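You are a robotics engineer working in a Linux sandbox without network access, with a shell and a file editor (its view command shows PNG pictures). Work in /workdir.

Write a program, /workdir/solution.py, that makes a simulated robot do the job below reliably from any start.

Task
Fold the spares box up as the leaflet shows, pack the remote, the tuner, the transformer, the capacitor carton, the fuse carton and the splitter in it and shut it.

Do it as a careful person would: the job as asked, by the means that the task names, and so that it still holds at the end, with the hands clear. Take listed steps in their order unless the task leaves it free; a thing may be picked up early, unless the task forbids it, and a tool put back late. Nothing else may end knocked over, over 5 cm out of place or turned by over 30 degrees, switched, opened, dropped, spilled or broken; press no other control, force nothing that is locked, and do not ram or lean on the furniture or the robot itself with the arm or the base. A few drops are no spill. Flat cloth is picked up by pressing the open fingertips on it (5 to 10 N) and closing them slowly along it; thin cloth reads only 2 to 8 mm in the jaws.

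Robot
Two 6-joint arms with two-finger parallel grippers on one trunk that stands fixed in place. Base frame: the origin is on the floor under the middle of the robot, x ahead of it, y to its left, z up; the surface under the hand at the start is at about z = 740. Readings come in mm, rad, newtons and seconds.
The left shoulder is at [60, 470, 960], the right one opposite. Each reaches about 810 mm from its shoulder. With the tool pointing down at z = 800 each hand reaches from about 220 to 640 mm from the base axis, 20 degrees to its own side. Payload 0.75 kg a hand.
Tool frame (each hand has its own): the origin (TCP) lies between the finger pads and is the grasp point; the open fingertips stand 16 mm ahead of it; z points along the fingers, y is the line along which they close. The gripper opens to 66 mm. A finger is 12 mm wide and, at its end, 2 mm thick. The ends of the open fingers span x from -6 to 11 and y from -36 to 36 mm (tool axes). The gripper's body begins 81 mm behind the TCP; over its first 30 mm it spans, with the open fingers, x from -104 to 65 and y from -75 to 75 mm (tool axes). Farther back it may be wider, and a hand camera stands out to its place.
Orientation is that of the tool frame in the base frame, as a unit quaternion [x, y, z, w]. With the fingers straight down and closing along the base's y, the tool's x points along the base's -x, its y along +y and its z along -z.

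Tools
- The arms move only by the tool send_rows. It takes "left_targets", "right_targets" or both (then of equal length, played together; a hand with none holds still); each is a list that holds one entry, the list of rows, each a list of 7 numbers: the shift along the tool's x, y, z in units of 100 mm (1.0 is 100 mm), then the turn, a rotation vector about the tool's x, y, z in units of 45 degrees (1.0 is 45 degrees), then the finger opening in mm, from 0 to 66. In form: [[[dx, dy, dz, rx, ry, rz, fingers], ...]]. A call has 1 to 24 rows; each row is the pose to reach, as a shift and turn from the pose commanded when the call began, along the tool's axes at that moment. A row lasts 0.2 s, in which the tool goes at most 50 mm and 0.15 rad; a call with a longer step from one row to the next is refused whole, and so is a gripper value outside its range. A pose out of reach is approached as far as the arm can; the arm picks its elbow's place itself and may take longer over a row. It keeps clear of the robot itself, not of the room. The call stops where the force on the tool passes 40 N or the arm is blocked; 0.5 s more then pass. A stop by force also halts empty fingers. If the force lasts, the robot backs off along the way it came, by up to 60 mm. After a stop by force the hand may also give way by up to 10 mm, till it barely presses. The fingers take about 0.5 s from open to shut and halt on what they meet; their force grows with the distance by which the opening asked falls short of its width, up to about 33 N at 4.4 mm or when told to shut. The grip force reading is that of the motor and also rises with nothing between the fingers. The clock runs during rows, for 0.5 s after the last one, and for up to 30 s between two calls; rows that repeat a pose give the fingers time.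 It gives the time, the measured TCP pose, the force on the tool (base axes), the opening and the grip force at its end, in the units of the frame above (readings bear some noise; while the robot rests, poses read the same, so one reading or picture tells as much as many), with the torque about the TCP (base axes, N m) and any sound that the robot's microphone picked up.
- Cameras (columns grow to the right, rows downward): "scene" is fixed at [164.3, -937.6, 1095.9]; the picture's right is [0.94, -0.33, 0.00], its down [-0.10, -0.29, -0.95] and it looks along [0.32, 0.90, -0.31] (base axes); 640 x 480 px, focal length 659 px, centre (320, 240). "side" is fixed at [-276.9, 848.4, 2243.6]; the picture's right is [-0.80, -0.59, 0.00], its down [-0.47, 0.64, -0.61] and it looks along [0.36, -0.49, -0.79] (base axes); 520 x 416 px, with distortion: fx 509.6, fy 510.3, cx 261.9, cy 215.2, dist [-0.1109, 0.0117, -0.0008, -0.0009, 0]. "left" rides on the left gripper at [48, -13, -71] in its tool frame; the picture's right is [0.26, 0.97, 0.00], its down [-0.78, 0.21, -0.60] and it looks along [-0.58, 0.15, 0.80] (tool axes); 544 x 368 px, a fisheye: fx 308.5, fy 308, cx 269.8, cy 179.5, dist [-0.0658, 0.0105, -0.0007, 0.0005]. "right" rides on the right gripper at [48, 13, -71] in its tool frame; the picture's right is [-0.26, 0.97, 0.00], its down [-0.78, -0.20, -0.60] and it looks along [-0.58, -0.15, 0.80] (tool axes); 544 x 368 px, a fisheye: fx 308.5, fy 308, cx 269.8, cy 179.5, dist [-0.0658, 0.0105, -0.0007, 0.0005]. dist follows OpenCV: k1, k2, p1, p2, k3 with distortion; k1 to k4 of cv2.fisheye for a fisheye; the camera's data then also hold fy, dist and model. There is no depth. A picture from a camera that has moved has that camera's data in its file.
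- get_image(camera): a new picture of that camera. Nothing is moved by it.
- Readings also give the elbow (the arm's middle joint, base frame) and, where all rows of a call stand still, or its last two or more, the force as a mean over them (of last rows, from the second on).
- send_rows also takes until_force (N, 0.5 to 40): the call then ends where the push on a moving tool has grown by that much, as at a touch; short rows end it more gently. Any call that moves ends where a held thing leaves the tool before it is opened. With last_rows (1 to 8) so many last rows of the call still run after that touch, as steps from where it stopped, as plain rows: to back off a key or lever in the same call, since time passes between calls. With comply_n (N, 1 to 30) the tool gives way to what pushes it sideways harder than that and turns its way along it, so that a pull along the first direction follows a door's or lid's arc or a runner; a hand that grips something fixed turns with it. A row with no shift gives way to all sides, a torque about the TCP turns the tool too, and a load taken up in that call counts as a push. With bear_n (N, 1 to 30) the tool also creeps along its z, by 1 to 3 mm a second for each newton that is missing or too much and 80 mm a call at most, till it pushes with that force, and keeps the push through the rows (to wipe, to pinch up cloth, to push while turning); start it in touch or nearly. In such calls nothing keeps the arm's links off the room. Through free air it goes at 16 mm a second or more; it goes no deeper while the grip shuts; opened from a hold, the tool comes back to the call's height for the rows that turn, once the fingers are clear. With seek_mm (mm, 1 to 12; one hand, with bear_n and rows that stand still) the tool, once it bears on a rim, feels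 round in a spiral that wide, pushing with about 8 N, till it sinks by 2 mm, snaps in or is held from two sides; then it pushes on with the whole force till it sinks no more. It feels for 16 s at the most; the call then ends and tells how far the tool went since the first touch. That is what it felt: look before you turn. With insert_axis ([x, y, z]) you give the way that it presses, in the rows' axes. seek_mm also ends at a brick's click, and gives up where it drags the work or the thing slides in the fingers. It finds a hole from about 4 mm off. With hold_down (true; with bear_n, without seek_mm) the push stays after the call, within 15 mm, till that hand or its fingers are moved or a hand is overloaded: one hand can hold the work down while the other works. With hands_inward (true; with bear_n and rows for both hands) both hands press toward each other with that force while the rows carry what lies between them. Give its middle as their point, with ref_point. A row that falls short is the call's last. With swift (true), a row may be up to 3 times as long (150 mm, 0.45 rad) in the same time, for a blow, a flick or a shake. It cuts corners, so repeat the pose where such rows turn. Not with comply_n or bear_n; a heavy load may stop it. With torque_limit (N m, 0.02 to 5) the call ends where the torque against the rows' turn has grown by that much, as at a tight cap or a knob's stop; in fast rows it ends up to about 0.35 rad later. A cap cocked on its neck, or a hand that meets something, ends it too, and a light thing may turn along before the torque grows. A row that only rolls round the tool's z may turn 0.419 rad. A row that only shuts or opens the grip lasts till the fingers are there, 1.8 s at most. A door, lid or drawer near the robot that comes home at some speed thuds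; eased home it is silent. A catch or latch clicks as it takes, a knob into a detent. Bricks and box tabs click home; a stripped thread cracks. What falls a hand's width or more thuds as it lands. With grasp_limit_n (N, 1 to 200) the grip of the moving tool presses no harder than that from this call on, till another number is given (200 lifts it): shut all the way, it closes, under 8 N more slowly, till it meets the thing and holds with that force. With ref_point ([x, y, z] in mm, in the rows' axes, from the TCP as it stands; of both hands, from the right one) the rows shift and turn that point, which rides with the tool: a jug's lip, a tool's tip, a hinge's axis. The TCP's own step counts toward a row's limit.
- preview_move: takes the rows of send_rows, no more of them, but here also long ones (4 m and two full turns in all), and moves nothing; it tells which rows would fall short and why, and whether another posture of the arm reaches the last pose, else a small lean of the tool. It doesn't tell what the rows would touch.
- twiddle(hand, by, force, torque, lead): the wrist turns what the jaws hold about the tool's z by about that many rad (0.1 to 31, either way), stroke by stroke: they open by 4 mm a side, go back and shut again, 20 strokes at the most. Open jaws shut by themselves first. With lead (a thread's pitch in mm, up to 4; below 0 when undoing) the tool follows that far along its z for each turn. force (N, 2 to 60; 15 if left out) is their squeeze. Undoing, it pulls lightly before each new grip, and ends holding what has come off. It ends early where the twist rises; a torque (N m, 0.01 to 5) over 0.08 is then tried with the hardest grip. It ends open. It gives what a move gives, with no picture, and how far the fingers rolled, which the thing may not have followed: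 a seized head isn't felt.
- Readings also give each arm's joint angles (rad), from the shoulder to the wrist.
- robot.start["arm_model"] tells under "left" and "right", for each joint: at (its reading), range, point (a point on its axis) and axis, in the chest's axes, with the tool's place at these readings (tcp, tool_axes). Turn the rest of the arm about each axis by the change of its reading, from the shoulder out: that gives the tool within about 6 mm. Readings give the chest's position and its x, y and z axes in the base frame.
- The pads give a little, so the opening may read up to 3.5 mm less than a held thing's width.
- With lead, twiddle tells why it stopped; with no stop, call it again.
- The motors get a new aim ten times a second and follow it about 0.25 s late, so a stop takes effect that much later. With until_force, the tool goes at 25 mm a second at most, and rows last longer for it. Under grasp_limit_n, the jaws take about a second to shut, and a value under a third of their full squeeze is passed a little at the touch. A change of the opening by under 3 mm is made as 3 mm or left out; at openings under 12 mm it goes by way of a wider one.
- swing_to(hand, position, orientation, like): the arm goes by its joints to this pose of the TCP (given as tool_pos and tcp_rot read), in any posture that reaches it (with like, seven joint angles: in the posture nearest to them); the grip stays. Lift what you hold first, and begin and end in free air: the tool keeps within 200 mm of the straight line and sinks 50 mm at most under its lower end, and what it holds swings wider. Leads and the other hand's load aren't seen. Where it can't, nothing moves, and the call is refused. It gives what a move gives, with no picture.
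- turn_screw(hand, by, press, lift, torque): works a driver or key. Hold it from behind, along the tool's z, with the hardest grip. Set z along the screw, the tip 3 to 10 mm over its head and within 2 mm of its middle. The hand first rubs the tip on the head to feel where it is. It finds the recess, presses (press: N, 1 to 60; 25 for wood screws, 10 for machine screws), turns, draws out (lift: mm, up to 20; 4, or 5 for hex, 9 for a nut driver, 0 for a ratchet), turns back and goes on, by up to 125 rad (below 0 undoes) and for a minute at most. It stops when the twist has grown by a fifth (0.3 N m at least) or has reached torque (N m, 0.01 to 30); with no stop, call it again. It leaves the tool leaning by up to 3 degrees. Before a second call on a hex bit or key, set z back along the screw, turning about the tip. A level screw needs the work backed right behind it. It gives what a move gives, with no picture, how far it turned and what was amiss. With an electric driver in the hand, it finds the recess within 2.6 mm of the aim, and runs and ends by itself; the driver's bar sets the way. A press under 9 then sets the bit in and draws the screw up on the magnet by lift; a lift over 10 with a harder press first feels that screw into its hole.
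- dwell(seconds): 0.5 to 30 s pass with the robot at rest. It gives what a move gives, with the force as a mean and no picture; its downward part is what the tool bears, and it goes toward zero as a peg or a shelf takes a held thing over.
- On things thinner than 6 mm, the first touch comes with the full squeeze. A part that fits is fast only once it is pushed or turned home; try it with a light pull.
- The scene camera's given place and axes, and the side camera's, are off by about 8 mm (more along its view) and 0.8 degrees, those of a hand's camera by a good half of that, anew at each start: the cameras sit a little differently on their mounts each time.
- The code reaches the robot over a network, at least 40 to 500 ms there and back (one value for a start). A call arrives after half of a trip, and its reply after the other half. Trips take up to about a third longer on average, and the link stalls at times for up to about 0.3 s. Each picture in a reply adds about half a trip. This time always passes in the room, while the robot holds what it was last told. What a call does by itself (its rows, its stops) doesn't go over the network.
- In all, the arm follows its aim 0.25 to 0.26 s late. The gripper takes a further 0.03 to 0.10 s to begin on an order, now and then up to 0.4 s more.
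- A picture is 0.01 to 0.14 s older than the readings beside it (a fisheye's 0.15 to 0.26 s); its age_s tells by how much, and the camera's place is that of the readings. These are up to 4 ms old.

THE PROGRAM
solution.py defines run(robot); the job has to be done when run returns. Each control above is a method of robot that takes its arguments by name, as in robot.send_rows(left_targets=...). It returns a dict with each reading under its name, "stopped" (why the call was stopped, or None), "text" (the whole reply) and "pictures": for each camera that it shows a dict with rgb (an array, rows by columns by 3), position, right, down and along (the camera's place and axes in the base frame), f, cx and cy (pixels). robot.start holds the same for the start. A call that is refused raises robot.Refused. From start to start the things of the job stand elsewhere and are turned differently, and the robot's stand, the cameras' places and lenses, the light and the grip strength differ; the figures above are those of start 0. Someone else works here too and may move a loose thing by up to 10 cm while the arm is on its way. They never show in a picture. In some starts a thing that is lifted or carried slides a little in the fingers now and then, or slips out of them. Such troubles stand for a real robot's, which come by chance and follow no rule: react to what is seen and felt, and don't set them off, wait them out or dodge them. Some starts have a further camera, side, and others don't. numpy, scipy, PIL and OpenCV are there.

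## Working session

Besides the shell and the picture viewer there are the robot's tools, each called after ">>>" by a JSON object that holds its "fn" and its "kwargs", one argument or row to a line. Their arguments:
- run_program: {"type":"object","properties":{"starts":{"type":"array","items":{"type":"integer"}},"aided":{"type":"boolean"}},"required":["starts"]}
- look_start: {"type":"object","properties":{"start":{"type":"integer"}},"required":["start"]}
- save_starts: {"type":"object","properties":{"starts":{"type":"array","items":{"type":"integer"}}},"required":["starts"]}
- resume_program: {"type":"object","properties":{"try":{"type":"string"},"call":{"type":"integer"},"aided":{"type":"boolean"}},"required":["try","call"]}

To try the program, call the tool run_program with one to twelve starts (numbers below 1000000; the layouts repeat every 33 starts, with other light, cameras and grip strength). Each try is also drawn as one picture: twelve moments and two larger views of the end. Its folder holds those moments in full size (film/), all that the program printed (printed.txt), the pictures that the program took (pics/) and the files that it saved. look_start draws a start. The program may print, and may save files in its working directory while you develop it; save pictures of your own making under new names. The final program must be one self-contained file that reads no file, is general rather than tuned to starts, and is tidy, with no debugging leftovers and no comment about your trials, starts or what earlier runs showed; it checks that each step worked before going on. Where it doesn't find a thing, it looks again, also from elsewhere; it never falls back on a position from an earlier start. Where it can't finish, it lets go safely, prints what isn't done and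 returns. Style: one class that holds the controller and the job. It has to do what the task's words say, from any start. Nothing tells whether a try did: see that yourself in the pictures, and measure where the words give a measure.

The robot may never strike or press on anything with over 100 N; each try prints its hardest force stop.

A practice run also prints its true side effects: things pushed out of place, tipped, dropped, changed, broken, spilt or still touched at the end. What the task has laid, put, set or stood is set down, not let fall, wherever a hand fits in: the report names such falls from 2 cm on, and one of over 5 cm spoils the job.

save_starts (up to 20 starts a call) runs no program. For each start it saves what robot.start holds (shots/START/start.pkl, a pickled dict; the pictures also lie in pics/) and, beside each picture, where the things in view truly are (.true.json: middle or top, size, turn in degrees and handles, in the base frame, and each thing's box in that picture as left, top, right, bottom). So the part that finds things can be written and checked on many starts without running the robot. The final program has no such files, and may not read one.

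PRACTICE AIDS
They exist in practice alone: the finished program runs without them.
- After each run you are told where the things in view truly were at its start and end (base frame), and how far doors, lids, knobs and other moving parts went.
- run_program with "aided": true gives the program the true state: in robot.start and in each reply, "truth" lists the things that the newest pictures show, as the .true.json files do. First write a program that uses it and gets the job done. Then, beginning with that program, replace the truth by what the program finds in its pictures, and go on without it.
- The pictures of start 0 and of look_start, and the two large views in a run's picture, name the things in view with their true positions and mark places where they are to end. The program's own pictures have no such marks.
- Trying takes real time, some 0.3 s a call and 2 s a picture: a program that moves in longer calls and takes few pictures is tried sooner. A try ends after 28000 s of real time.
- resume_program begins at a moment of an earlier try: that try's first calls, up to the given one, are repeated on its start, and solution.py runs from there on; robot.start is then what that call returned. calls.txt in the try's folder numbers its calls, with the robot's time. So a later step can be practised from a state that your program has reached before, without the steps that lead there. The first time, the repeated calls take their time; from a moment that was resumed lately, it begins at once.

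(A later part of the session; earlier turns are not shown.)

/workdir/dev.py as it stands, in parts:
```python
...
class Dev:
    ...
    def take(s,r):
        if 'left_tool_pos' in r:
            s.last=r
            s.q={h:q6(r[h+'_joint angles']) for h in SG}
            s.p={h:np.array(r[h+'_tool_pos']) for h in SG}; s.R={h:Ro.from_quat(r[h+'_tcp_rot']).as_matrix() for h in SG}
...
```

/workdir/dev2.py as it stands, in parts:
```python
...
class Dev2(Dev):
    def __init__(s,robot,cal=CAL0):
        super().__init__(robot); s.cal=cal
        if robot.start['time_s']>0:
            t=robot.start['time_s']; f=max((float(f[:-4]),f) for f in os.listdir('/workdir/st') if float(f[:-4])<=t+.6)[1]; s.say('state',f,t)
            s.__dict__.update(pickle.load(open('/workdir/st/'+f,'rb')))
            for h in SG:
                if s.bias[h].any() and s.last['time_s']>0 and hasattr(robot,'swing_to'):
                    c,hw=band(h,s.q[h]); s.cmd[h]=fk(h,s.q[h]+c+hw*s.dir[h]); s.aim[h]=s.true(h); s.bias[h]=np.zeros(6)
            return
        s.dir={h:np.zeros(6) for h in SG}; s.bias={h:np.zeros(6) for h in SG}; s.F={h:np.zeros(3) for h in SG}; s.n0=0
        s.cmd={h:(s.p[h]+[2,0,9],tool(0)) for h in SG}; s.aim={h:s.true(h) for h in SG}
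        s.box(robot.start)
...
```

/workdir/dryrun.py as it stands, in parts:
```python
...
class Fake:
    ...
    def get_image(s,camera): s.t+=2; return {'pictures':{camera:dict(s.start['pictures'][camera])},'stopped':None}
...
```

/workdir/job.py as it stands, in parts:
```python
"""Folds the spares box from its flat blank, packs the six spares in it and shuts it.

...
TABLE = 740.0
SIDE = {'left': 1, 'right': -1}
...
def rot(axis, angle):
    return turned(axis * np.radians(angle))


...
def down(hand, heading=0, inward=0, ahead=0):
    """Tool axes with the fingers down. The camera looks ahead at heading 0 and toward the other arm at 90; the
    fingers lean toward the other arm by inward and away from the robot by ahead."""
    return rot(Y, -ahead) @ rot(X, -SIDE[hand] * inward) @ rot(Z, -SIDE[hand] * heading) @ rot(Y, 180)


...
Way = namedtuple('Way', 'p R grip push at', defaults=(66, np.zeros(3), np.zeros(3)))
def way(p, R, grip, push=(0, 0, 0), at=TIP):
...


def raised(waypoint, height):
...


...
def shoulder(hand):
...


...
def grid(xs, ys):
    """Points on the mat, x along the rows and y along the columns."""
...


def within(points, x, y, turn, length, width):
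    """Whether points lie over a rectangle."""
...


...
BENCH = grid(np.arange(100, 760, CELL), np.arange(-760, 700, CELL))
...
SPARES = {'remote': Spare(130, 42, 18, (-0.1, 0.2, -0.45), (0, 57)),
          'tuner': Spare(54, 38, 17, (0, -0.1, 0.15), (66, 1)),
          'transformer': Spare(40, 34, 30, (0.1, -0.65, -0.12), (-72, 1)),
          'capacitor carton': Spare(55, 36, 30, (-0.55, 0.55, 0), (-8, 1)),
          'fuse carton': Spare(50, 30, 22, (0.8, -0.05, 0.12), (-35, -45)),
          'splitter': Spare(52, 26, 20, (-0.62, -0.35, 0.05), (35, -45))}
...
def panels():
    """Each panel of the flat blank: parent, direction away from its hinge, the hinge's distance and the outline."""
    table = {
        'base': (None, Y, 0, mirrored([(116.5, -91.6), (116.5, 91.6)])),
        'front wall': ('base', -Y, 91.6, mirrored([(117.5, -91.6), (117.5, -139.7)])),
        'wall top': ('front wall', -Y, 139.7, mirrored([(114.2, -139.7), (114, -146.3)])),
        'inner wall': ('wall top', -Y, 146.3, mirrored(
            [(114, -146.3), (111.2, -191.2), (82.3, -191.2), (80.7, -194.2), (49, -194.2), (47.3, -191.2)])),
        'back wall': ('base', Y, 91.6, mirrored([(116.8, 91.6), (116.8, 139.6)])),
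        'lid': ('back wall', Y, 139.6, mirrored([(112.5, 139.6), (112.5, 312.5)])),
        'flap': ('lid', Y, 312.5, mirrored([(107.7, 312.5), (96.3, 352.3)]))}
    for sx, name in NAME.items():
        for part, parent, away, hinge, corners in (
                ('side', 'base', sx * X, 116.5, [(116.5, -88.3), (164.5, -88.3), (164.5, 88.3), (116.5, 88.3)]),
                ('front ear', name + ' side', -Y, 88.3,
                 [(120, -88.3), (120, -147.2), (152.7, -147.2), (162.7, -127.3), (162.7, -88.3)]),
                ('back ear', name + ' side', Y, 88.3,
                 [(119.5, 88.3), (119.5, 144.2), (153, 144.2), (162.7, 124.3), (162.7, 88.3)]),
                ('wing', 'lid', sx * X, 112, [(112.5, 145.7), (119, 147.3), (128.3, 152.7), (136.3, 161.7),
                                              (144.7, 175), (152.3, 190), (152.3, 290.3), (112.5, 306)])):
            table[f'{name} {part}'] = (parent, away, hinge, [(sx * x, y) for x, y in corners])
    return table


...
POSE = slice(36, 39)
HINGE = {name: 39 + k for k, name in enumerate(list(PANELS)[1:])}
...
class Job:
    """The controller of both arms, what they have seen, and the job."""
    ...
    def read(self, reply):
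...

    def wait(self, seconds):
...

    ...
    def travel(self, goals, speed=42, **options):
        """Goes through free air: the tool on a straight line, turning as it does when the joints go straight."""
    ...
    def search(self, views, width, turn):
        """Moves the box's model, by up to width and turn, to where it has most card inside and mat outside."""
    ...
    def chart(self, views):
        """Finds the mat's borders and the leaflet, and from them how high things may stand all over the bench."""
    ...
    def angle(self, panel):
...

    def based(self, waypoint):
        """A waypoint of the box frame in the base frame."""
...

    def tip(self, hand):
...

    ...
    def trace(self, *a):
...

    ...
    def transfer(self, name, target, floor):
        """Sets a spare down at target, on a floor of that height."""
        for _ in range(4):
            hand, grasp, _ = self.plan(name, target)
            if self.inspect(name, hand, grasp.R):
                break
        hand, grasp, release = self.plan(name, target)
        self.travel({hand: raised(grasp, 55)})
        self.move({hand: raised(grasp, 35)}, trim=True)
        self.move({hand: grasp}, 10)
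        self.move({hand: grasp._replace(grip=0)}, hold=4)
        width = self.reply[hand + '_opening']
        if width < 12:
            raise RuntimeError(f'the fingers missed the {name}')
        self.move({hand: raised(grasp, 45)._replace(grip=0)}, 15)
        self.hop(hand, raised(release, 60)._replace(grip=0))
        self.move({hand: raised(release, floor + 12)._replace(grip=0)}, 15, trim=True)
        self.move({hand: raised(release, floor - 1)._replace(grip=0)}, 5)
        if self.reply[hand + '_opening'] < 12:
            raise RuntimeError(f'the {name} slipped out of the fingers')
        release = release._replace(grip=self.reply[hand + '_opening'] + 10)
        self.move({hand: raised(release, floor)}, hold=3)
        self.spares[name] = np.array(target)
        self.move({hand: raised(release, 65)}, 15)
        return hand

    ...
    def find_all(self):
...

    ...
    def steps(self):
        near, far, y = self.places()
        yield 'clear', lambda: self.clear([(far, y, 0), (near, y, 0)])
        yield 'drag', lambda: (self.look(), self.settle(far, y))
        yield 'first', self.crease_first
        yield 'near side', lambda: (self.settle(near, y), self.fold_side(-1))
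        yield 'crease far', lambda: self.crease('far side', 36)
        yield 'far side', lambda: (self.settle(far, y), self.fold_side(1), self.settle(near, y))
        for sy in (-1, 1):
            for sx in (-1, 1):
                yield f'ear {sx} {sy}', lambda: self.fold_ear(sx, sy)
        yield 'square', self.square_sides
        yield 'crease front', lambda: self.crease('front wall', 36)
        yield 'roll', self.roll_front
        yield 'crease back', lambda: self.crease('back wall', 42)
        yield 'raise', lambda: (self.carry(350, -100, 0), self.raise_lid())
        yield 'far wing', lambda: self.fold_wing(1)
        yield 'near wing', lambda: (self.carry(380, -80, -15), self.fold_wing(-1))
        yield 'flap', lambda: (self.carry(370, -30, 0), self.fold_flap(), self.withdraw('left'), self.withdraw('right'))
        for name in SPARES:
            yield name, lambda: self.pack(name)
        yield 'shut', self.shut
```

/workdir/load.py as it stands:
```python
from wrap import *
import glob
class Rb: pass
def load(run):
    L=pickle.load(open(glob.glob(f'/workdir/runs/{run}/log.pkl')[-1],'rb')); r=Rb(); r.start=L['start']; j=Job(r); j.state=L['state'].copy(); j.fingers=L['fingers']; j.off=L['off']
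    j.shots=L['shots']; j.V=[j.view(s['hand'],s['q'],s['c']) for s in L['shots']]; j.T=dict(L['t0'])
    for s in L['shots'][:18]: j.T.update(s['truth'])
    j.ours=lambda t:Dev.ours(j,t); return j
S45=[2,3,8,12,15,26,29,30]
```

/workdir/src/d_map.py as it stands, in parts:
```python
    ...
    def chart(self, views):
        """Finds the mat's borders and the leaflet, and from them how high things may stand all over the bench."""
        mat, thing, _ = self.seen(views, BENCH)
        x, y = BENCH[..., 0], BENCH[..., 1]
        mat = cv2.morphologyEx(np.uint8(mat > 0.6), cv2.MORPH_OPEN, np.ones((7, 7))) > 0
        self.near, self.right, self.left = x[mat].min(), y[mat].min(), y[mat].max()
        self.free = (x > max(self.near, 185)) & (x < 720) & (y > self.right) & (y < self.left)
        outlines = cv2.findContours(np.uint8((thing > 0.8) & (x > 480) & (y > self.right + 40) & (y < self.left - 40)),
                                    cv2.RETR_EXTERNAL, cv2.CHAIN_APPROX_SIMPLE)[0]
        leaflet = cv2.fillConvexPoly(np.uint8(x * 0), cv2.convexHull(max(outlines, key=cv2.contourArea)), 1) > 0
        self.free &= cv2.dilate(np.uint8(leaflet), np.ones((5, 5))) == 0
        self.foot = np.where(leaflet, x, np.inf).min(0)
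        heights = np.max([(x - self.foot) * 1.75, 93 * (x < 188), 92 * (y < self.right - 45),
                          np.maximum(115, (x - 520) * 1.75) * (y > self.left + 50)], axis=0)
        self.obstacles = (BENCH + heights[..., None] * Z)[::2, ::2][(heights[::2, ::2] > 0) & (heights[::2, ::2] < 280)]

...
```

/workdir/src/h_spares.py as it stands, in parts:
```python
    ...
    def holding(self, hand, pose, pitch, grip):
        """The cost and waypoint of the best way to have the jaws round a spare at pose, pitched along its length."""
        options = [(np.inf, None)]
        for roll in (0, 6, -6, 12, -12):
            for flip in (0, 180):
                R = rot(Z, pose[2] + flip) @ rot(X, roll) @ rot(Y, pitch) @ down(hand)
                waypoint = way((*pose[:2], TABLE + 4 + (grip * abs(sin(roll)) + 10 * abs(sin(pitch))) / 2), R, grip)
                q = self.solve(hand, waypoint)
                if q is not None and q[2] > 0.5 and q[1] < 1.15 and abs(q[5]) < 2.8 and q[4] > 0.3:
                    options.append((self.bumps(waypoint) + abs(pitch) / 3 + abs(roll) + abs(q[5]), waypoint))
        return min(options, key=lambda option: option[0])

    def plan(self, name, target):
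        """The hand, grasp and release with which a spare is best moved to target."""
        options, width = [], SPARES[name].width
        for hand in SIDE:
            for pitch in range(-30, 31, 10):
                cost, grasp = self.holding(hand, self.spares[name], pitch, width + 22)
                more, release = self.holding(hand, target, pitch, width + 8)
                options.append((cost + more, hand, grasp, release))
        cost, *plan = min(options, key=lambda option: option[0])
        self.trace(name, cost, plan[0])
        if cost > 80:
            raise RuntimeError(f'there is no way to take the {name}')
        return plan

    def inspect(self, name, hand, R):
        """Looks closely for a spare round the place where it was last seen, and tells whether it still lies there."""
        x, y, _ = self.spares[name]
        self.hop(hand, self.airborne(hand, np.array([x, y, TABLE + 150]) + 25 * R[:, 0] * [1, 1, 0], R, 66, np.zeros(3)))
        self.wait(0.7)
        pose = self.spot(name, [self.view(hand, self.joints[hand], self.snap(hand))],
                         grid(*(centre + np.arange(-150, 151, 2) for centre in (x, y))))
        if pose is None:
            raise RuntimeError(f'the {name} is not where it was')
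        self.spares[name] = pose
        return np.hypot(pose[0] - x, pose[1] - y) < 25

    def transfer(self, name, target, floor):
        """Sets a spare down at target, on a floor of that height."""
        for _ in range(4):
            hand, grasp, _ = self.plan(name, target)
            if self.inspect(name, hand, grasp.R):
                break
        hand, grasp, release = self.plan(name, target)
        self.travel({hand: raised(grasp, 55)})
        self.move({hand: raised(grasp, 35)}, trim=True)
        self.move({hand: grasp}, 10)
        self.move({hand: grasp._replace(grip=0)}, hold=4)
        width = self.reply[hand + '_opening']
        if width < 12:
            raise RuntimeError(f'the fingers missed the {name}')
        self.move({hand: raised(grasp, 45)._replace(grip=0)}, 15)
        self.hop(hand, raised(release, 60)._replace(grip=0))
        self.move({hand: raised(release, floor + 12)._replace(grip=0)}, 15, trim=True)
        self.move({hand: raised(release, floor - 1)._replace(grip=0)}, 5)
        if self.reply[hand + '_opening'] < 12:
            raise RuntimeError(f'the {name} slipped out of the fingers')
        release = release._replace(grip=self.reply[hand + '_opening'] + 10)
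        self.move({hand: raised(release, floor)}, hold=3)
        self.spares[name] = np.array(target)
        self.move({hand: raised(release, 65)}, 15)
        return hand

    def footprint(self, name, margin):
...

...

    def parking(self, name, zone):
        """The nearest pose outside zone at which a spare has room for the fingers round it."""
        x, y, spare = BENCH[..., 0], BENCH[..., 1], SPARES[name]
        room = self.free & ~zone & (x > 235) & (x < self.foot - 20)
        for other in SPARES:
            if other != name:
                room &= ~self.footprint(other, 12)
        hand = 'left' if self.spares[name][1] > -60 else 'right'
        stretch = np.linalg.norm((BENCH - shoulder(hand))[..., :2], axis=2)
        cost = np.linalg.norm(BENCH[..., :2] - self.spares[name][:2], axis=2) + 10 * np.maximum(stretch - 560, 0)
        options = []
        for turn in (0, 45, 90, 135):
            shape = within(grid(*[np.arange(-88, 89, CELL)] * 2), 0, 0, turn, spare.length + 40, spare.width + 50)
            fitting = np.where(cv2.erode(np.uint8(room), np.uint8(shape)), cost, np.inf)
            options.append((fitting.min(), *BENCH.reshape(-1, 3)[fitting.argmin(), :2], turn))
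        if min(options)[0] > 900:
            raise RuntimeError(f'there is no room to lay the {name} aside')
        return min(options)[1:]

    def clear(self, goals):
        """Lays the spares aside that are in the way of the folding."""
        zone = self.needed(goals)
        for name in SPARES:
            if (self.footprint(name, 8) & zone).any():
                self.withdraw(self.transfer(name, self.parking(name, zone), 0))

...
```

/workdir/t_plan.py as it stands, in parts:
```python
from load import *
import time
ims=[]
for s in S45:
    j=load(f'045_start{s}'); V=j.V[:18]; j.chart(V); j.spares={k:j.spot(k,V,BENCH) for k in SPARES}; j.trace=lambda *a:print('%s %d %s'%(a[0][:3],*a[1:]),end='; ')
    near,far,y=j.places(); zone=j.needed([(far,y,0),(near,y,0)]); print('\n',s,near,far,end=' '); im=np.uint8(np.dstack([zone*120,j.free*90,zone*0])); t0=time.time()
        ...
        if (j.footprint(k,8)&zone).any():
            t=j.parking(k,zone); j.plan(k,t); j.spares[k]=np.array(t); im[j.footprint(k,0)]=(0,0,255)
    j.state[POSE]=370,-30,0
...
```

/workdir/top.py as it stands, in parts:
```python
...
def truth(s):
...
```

View /workdir/v/m.png

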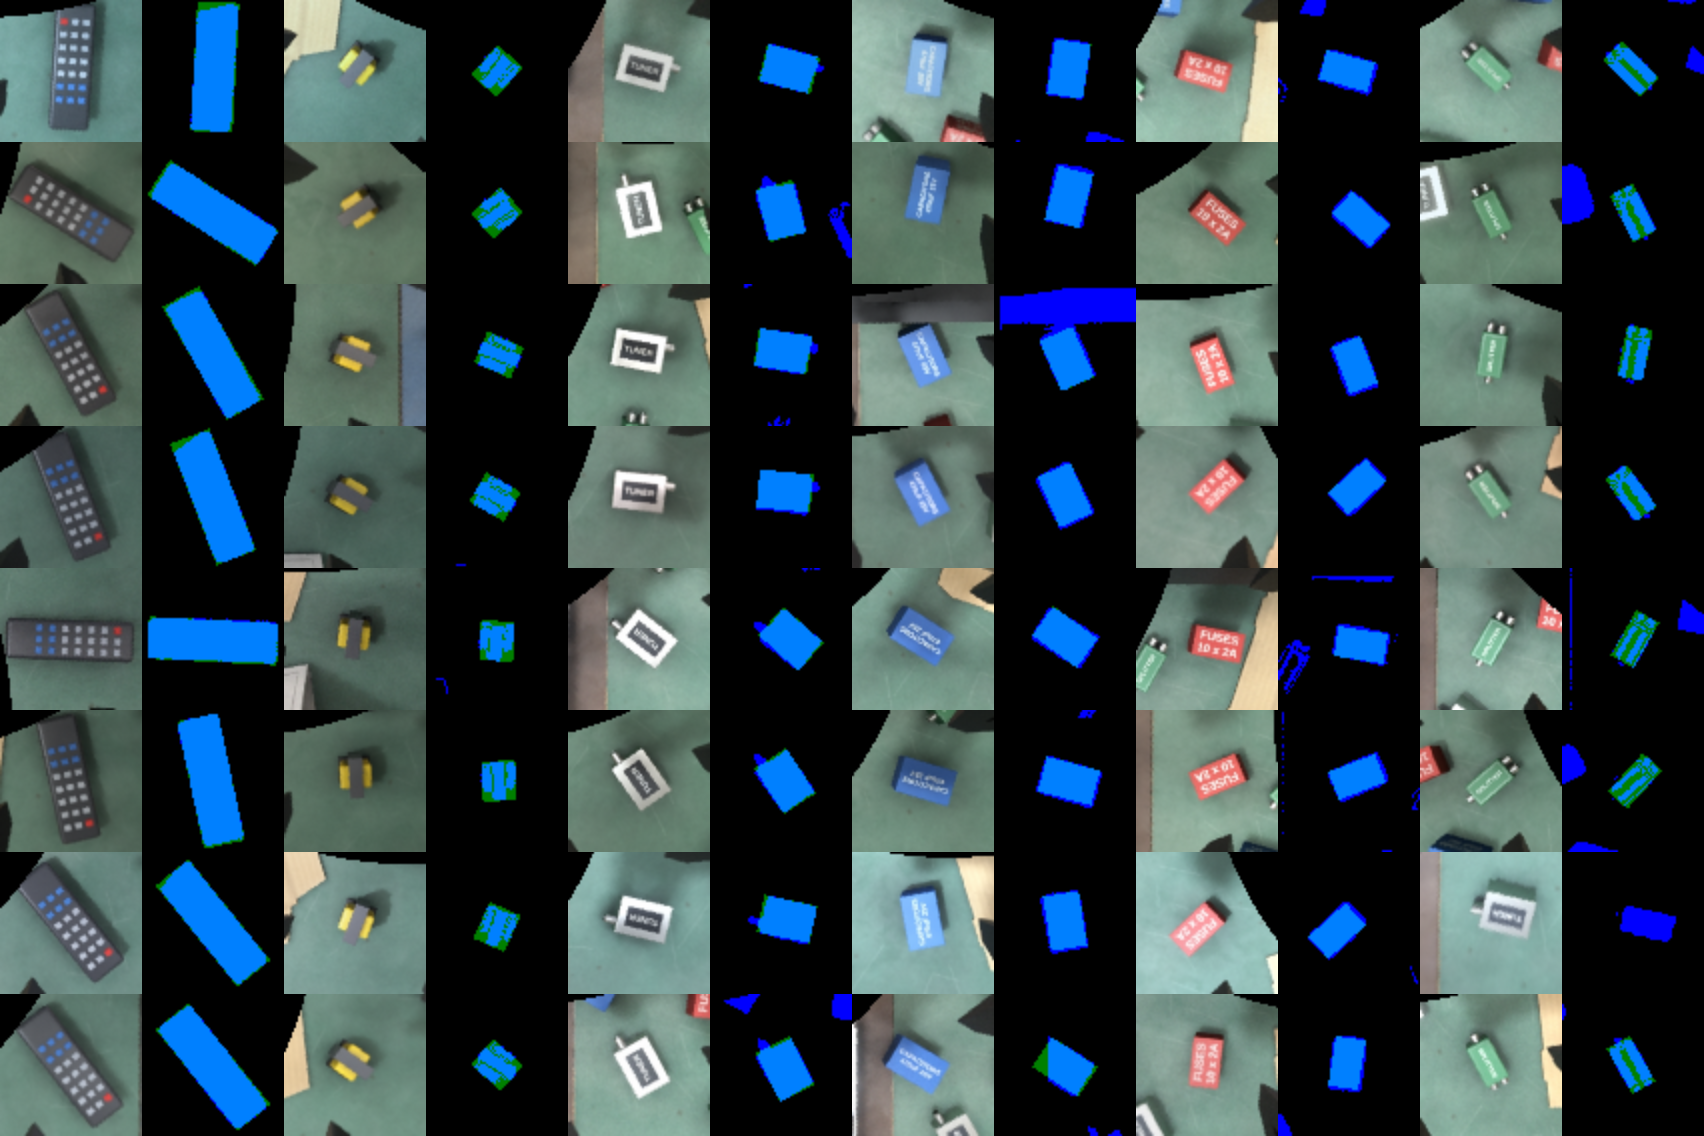

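```bash
cd /workdir && python - <<'E'
p='/workdir/src/h_spares.py'; s=open(p).read()
old=s[s.index("    def parking"):s.index("    def clear")]
s=s.replace(old,'''    def parking(self, name, zone):
        """A near pose outside zone at which a spare has room round it and is easy to take."""
        spare, (x, y, _) = SPARES[name], self.spares[name]
        room = self.free & ~zone & (BENCH[..., 0] > 235) & (BENCH[..., 0] < self.foot - 30)
        for other in SPARES.keys() - {name}:
            room &= ~self.footprint(other, 22)
        stretch = np.linalg.norm((BENCH - shoulder('left' if y > -60 else 'right'))[..., :2], axis=2)
        cost = np.linalg.norm(BENCH[..., :2] - (x, y), axis=2) / 50 + np.maximum(stretch - 560, 0) / 10
        options = []
        for turn in range(0, 180, 30):
            shape = within(grid(*[np.arange(-88, 89, CELL)] * 2), 0, 0, turn, spare.length + 28, spare.width + 28)
            fitting = np.where(cv2.erode(np.uint8(room), np.uint8(shape)), cost, np.inf)
            pose = *BENCH.reshape(-1, 3)[fitting.argmin(), :2], turn
            options.append((fitting.min() + self.plan(name, pose)[0], pose))
        if min(options)[0] > 100:
            raise RuntimeError(f'there is no room to lay the {name} aside')
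        return min(options)[1]

''')
old=s[s.index("        cost, *plan = min("):s.index("    def inspect")]
s=s.replace(old,"        return min(options, key=lambda option: option[0])\n\n").replace('"""The hand, grasp and release with','"""The cost, hand, grasp and release with')
old=s[s.index("        for _ in range(4):\n            hand, grasp, _"):s.index("        self.travel({hand: raised(grasp, 55)})")]
s=s.replace(old,'''        found = False
        for _ in range(5):
            cost, hand, grasp, release = self.plan(name, target)
            self.trace(name, cost, hand)
            if cost > 80:
                raise RuntimeError(f'there is no way to take the {name}')
            if found:
                break
            found = self.inspect(name, hand, grasp.R)
''')
open(p,'w').write(s)
E
sed -i 's/self.right - 45/self.right - 40/' src/d_map.py; ./build; sed -i "s/j.plan(k,t);/j.trace(k,*j.plan(k,t)[:2]);/; s/for k in SPARES: j.plan(k,\(.*\))$/for k in SPARES: j.trace(k,*j.plan(k,\1)[:2])/; s/'%s %d %s'/'%s %.0f %.1s'/" t_plan.py; python t_plan.py
```

```text
 2 394 394 rem 1 l; tra 7 l; | pack rem 2 l; tun 2 r; tra 8 l; cap 1 r; fus 2 r; spl 2 r; 4.1
 3 394 394 | pack rem 2 l; tun 1 r; tra 2 l; cap 15 r; fus 2 r; spl 1 r; 1.4
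 8 394 394 rem 1 l; | pack rem 1 l; tun 2 r; tra 3 l; cap 10 r; fus 2 r; spl 1 r; 3.8
 12 394 394 rem 2 l; tra 2 l; | pack rem 2 l; tun 2 r; tra 2 l; cap 1 r; fus 2 r; spl 1 r; 4.3
 15 394 394 rem 1 l; tra 1 l; | pack rem 1 l; tun 2 r; tra 1 l; cap 2 r; fus 9 r; spl 1 r; 5.2
 26 394 394 | pack rem 2 l; tun 1 r; tra 2 l; cap 2 r; fus 2 r; spl 2 r; 1.9
 29 394 394 rem 2 l; tra 7 l; | pack rem 2 l; tun 2 r; tra 8 l; cap 1 r; fus 2 r; spl 1 r; 5.0
 30 394 380.0 rem 2 l; tra 1 l; | pack rem 1 l; tun 2 r; tra 1 l; cap 4 r; fus 1 r; spl 1 r; 4.2
```

View /workdir/v/m.png

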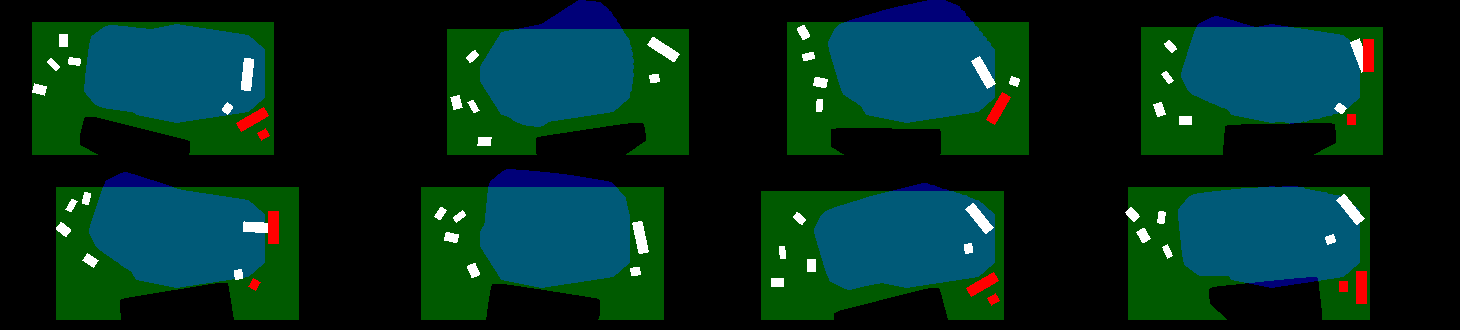

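```bash
cd /workdir && df -h . | tail -1; du -sh runs; cat > wrap.py <<'E'
"""development wrapper: logs calls, truth and pictures; keeps the state for resuming"""
import sys,os,pickle,re,glob,traceback; sys.path.insert(0,'/workdir')
from job import *
import job
np.set_printoptions(precision=1,suppress=True,linewidth=250)
TN={'front wall':'fW','wall top':'Wt','inner wall':'iW','back wall':'bW','lid':'lid','flap':'flap'}
def tname(n): return 'spares box '+n.replace('near','left').replace('far','right').replace('wing','lid wing').replace('flap','lid flap')
def short(n): return TN.get(n) or ''.join(w[0] for w in n.split())
def I(v): return '('+','.join('%d'%round(x) for x in np.ravel(v))+')'
class Tap:
    def __init__(s,r,d): s.r,s.d,s.start,s.Refused=r,d,r.start,r.Refused
    def __getattr__(s,name):
        def f(**kw):
            r=getattr(s.r,name)(**kw); s.d.n+=1; s.d.note(r)
            odd=[k+': '+str(r[k])[:110] for k in r if k not in s.d.keys and not re.search('mean force|allow a turn|stops so|taken',k)]
            if odd or r['stopped']: s.d.say('!!',(r['stopped'] or '')[:160],*odd)
            return r
        return f
def key(r): return '/workdir/st2/%.1f_%d.pkl'%(r['time_s'],round(sum(r['left_joint angles'])*20))
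class Dev(Job):
    TRUE_HINGES=False; SCENE=True
    def __init__(s,robot):
        s.f=open('log.txt','w'); s.n=0; s.truth={}; s.fresh={}; s.shots=[]; s.off=None; s.note(robot.start); s.t0=dict(s.truth); s.keys=set(robot.start); s.done=[]; s.tag=''; s.start0=robot.start
        if robot.start['time_s']>0:
            t=robot.start['time_s']; c=[f for f in glob.glob('/workdir/st2/*.pkl') if abs(float(os.path.basename(f).split('_')[0])-t)<1.5]; L=[pickle.load(open(f,'rb')) for f in sorted(c,key=os.path.getmtime)[::-1]]
            s.read(robot.start); d=min(L,key=lambda d:round(sum(abs(d['joints'][h]-s.joints[h]).sum() for h in SIDE),2))
            s.__dict__.update(d); s.robot=Tap(robot,s); s.read(robot.start); s.say('resumed after',s.done[-1:],t)
        else: super().__init__(Tap(robot,s))
    def keep(s):
        s.wait(.5); os.makedirs('/workdir/st2',exist_ok=True)
        d={k:v for k,v in s.__dict__.items() if k not in('f','robot','shots','reply','start0')}
        if hasattr(s.robot.r,'swing_to'): pickle.dump(d,open(key(s.reply),'wb'))
        s.say('KEPT',s.tag,'t=%d'%s.reply['time_s'])
    def note(s,r):
        if 'truth' in r: s.fresh={t['name']:t for t in r['truth']}; s.truth.update(s.fresh)
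    def say(s,*a): print(s.n,*a,file=s.f,flush=True)
    def trace(s,*a): s.say('   .',*[('%.1f'%x if isinstance(x,float) else x) for x in a])
    def snap(s,hand):
        c=super().snap(hand); d=dict(c); d['rgb']=cv2.imencode('.png',c['rgb'])[1]
        s.shots.append(dict(n=s.n,hand=hand,q=s.joints[hand].copy(),c=d,truth=dict(s.fresh),state=s.state.copy(),tag=s.tag)); return c
    def save(s): pickle.dump(dict(shots=s.shots,t0=s.t0,me={k:v for k,v in s.__dict__.items() if k not in('f','robot','shots','reply','start0')}),open('log.pkl','wb'))
    def tie(s):
        if 'spares box' in s.truth: t=s.truth['spares box']; s.off=(s.state[38]-t['yaw'],np.array(t['centre'][:2]),s.state[36:38].copy())
    def ours(s,t): a,c,o=s.off; return np.r_[rot(Z,a)[:2,:2]@(np.array(t['centre'][:2])-c)+o,t['yaw']+a]
    def local(s,p): return (p-[*s.state[36:38],TABLE])@rot(Z,s.state[38])
    def move(s,paths,*a,**k):
        super().move(paths,*a,**k)
        s.say('   m',*['%s %s e%s g%d'%(h[0],I(s.local(s.tip(h))),I((s.tip(h)-s.aim[h].p)@rot(Z,s.state[38])),s.reply[h+'_opening'])+(' SING' if s.joints[h][4]<.2 else '') for h in paths])
    def scene(s):
        s.robot.get_image(camera='scene'); return s.fresh
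    def peek(s):
        T=s.scene(); s.say('peek',*['%s=%.0f'%(short(n),T[tname(n)]['now']) for n in HINGE if tname(n) in T and n in('back wall','lid','flap','near wing','far wing','front wall','wall top','inner wall')])
    def look(s,expected=(),**k):
        r=super().look(expected,**k)
        if s.off is None: return r
        T={**s.shots[-2]['truth'],**s.shots[-1]['truth']}
        if s.SCENE: T.update(s.scene())
        s.shots[-1]['all']=dict(s.truth); s.shots[-1]['after']=s.state.copy(); o=[]
        for n,i in HINGE.items():
            t=T.get(tname(n))
            if t and (n in expected or abs(t['now']-s.state[i])>4): o.append('%s%s=%.0f/%.0f'%('*'*(n in expected),short(n),t['now'],s.state[i]))
            elif n in expected: o.append('*%s=?/%.0f'%(short(n),s.state[i]))
            if t and s.TRUE_HINGES: s.state[i]=t['now']
        s.say('LOOK',s.tag,'%.2f'%r,I(s.state[POSE]),'err',s.state[POSE]-s.ours(s.truth['spares box']),*o); return r
    def now(s,n): return s.truth[tname(n)]['now'] if tname(n) in s.truth else s.angle(n)
    def go(s,last=None,ok=lambda s:True):
        try:
            if not s.done:
                s.tag='survey'; f=s.find_all(); s.tie(); s.say('share %.2f'%f,I(s.state[POSE]),'mat',s.near,s.right,s.left,'foot',s.foot.min(),*[k[:3]+(I(p) if p is not None else '?')+(' e%d'%np.hypot(*(p-s.ours(s.truth[k]))[:2]) if s.off and p is not None and k in s.truth else '') for k,p in s.spares.items()]); s.done.append('survey'); s.keep()
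            for name,f in s.steps():
                if name in s.done: continue
                s.tag=name; f(); s.done.append(name); s.keep()
                if name==last or not ok(s): break
        except Exception as e: s.say('FAILED',s.tag,traceback.format_exc()[-600:] if not isinstance(e,RuntimeError) else e); s.scene()
        finally: s.save()
E
cat > load45.py <<'E'
from wrap import *
class Rb: pass
def load(run):
    L=pickle.load(open(glob.glob(f'/workdir/runs/{run}/log.pkl')[-1],'rb')); r=Rb(); r.start=L['start']; j=Job(r); j.state=L['state'].copy(); j.fingers=L['fingers']; j.off=L['off']
    j.shots=L['shots']; j.V=[j.view(s['hand'],s['q'],s['c']) for s in L['shots']]; j.T=dict(L['t0'])
    for s in L['shots'][:18]: j.T.update(s['truth'])
    j.ours=lambda t:Dev.ours(j,t); return j
S45=[2,3,8,12,15,26,29,30]
E
sed -i 's/from load import/from load45 import/' t_*.py
cat > load.py <<'E'
from wrap import *
def load(run):
    L=pickle.load(open(glob.glob(f'/workdir/runs/{run}/log.pkl')[-1],'rb')); j=Job.__new__(Job); j.__dict__.update(L['me']); j.shots=L['shots']; j.ours=lambda t:Dev.ours(j,t)
    j.V=lambda i:j.view(j.shots[i]['hand'],j.shots[i]['q'],dict(j.shots[i]['c'],rgb=cv2.imdecode(j.shots[i]['c']['rgb'],1))); return j
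E
cat > dry2.py <<'E'
# whole job with a perfect fake robot, from the run 045 surveys
from load45 import *
from dryrun import Fake
import os; os.chdir('/tmp')
class D(Dev):
    def look(s,expected=()):
        s.travel({hand: s.based(way((0, 190 * SIDE[hand], 225), down(hand, 90, 8), 66)) for hand in SIDE}, hold=1)
        for n in expected: s.state[HINGE[n]]=expected[n]
    def spot(s,name,*a): return s.spares[name]
    def view(s,*a): pass
    def snap(s,h): s.robot.get_image(camera=h)
    def scene(s): return {}
    def save(s): pass
class F(Fake):
    def send_rows(s,**k):
        r=super().send_rows(**k); r['left_opening']=r['right_opening']=30; return r
for n in map(int,sys.argv[1].split(',')):
    j=load(f'045_start{n}'); V=j.V[:18]; j.chart(V); j.spares={k:j.spot(k,V,BENCH) for k in SPARES}
    f=F(n); d=D(f)
    for k in 'state near left right foot free obstacles spares'.split(): setattr(d,k,getattr(j,k))
    d.aim={h:Way(*d.pose(h)) for h in SIDE}; d.done=['survey']; d.go()
    print(n,'t=%d'%f.t,'calls',d.n,'q4 %.2f'%min(x[4][4] for x in f.trace),[l for l in open('log.txt') if 'FAIL' in l or 'Error' in l or 'File' in l])
E
python dry2.py 2,3,8,12,15,26,29,30
```

```text
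/dev/vda        252G  3.0G   79G   4% /
1.3G	runs
2 t=61 calls 36 q4 0.72 ['36 FAILED drag the left hand cannot reach [403. -28. 965.]\n']
3 t=834 calls 380 q4 0.36 []
8 t=875 calls 400 q4 0.30 []
12 t=63 calls 37 q4 0.47 ['37 FAILED drag the left hand cannot reach [419. -18. 965.]\n']
15 t=905 calls 418 q4 0.34 []
26 t=832 calls 380 q4 0.28 []
29 t=909 calls 419 q4 0.30 []
30 t=950 calls 439 q4 0.34 []
```

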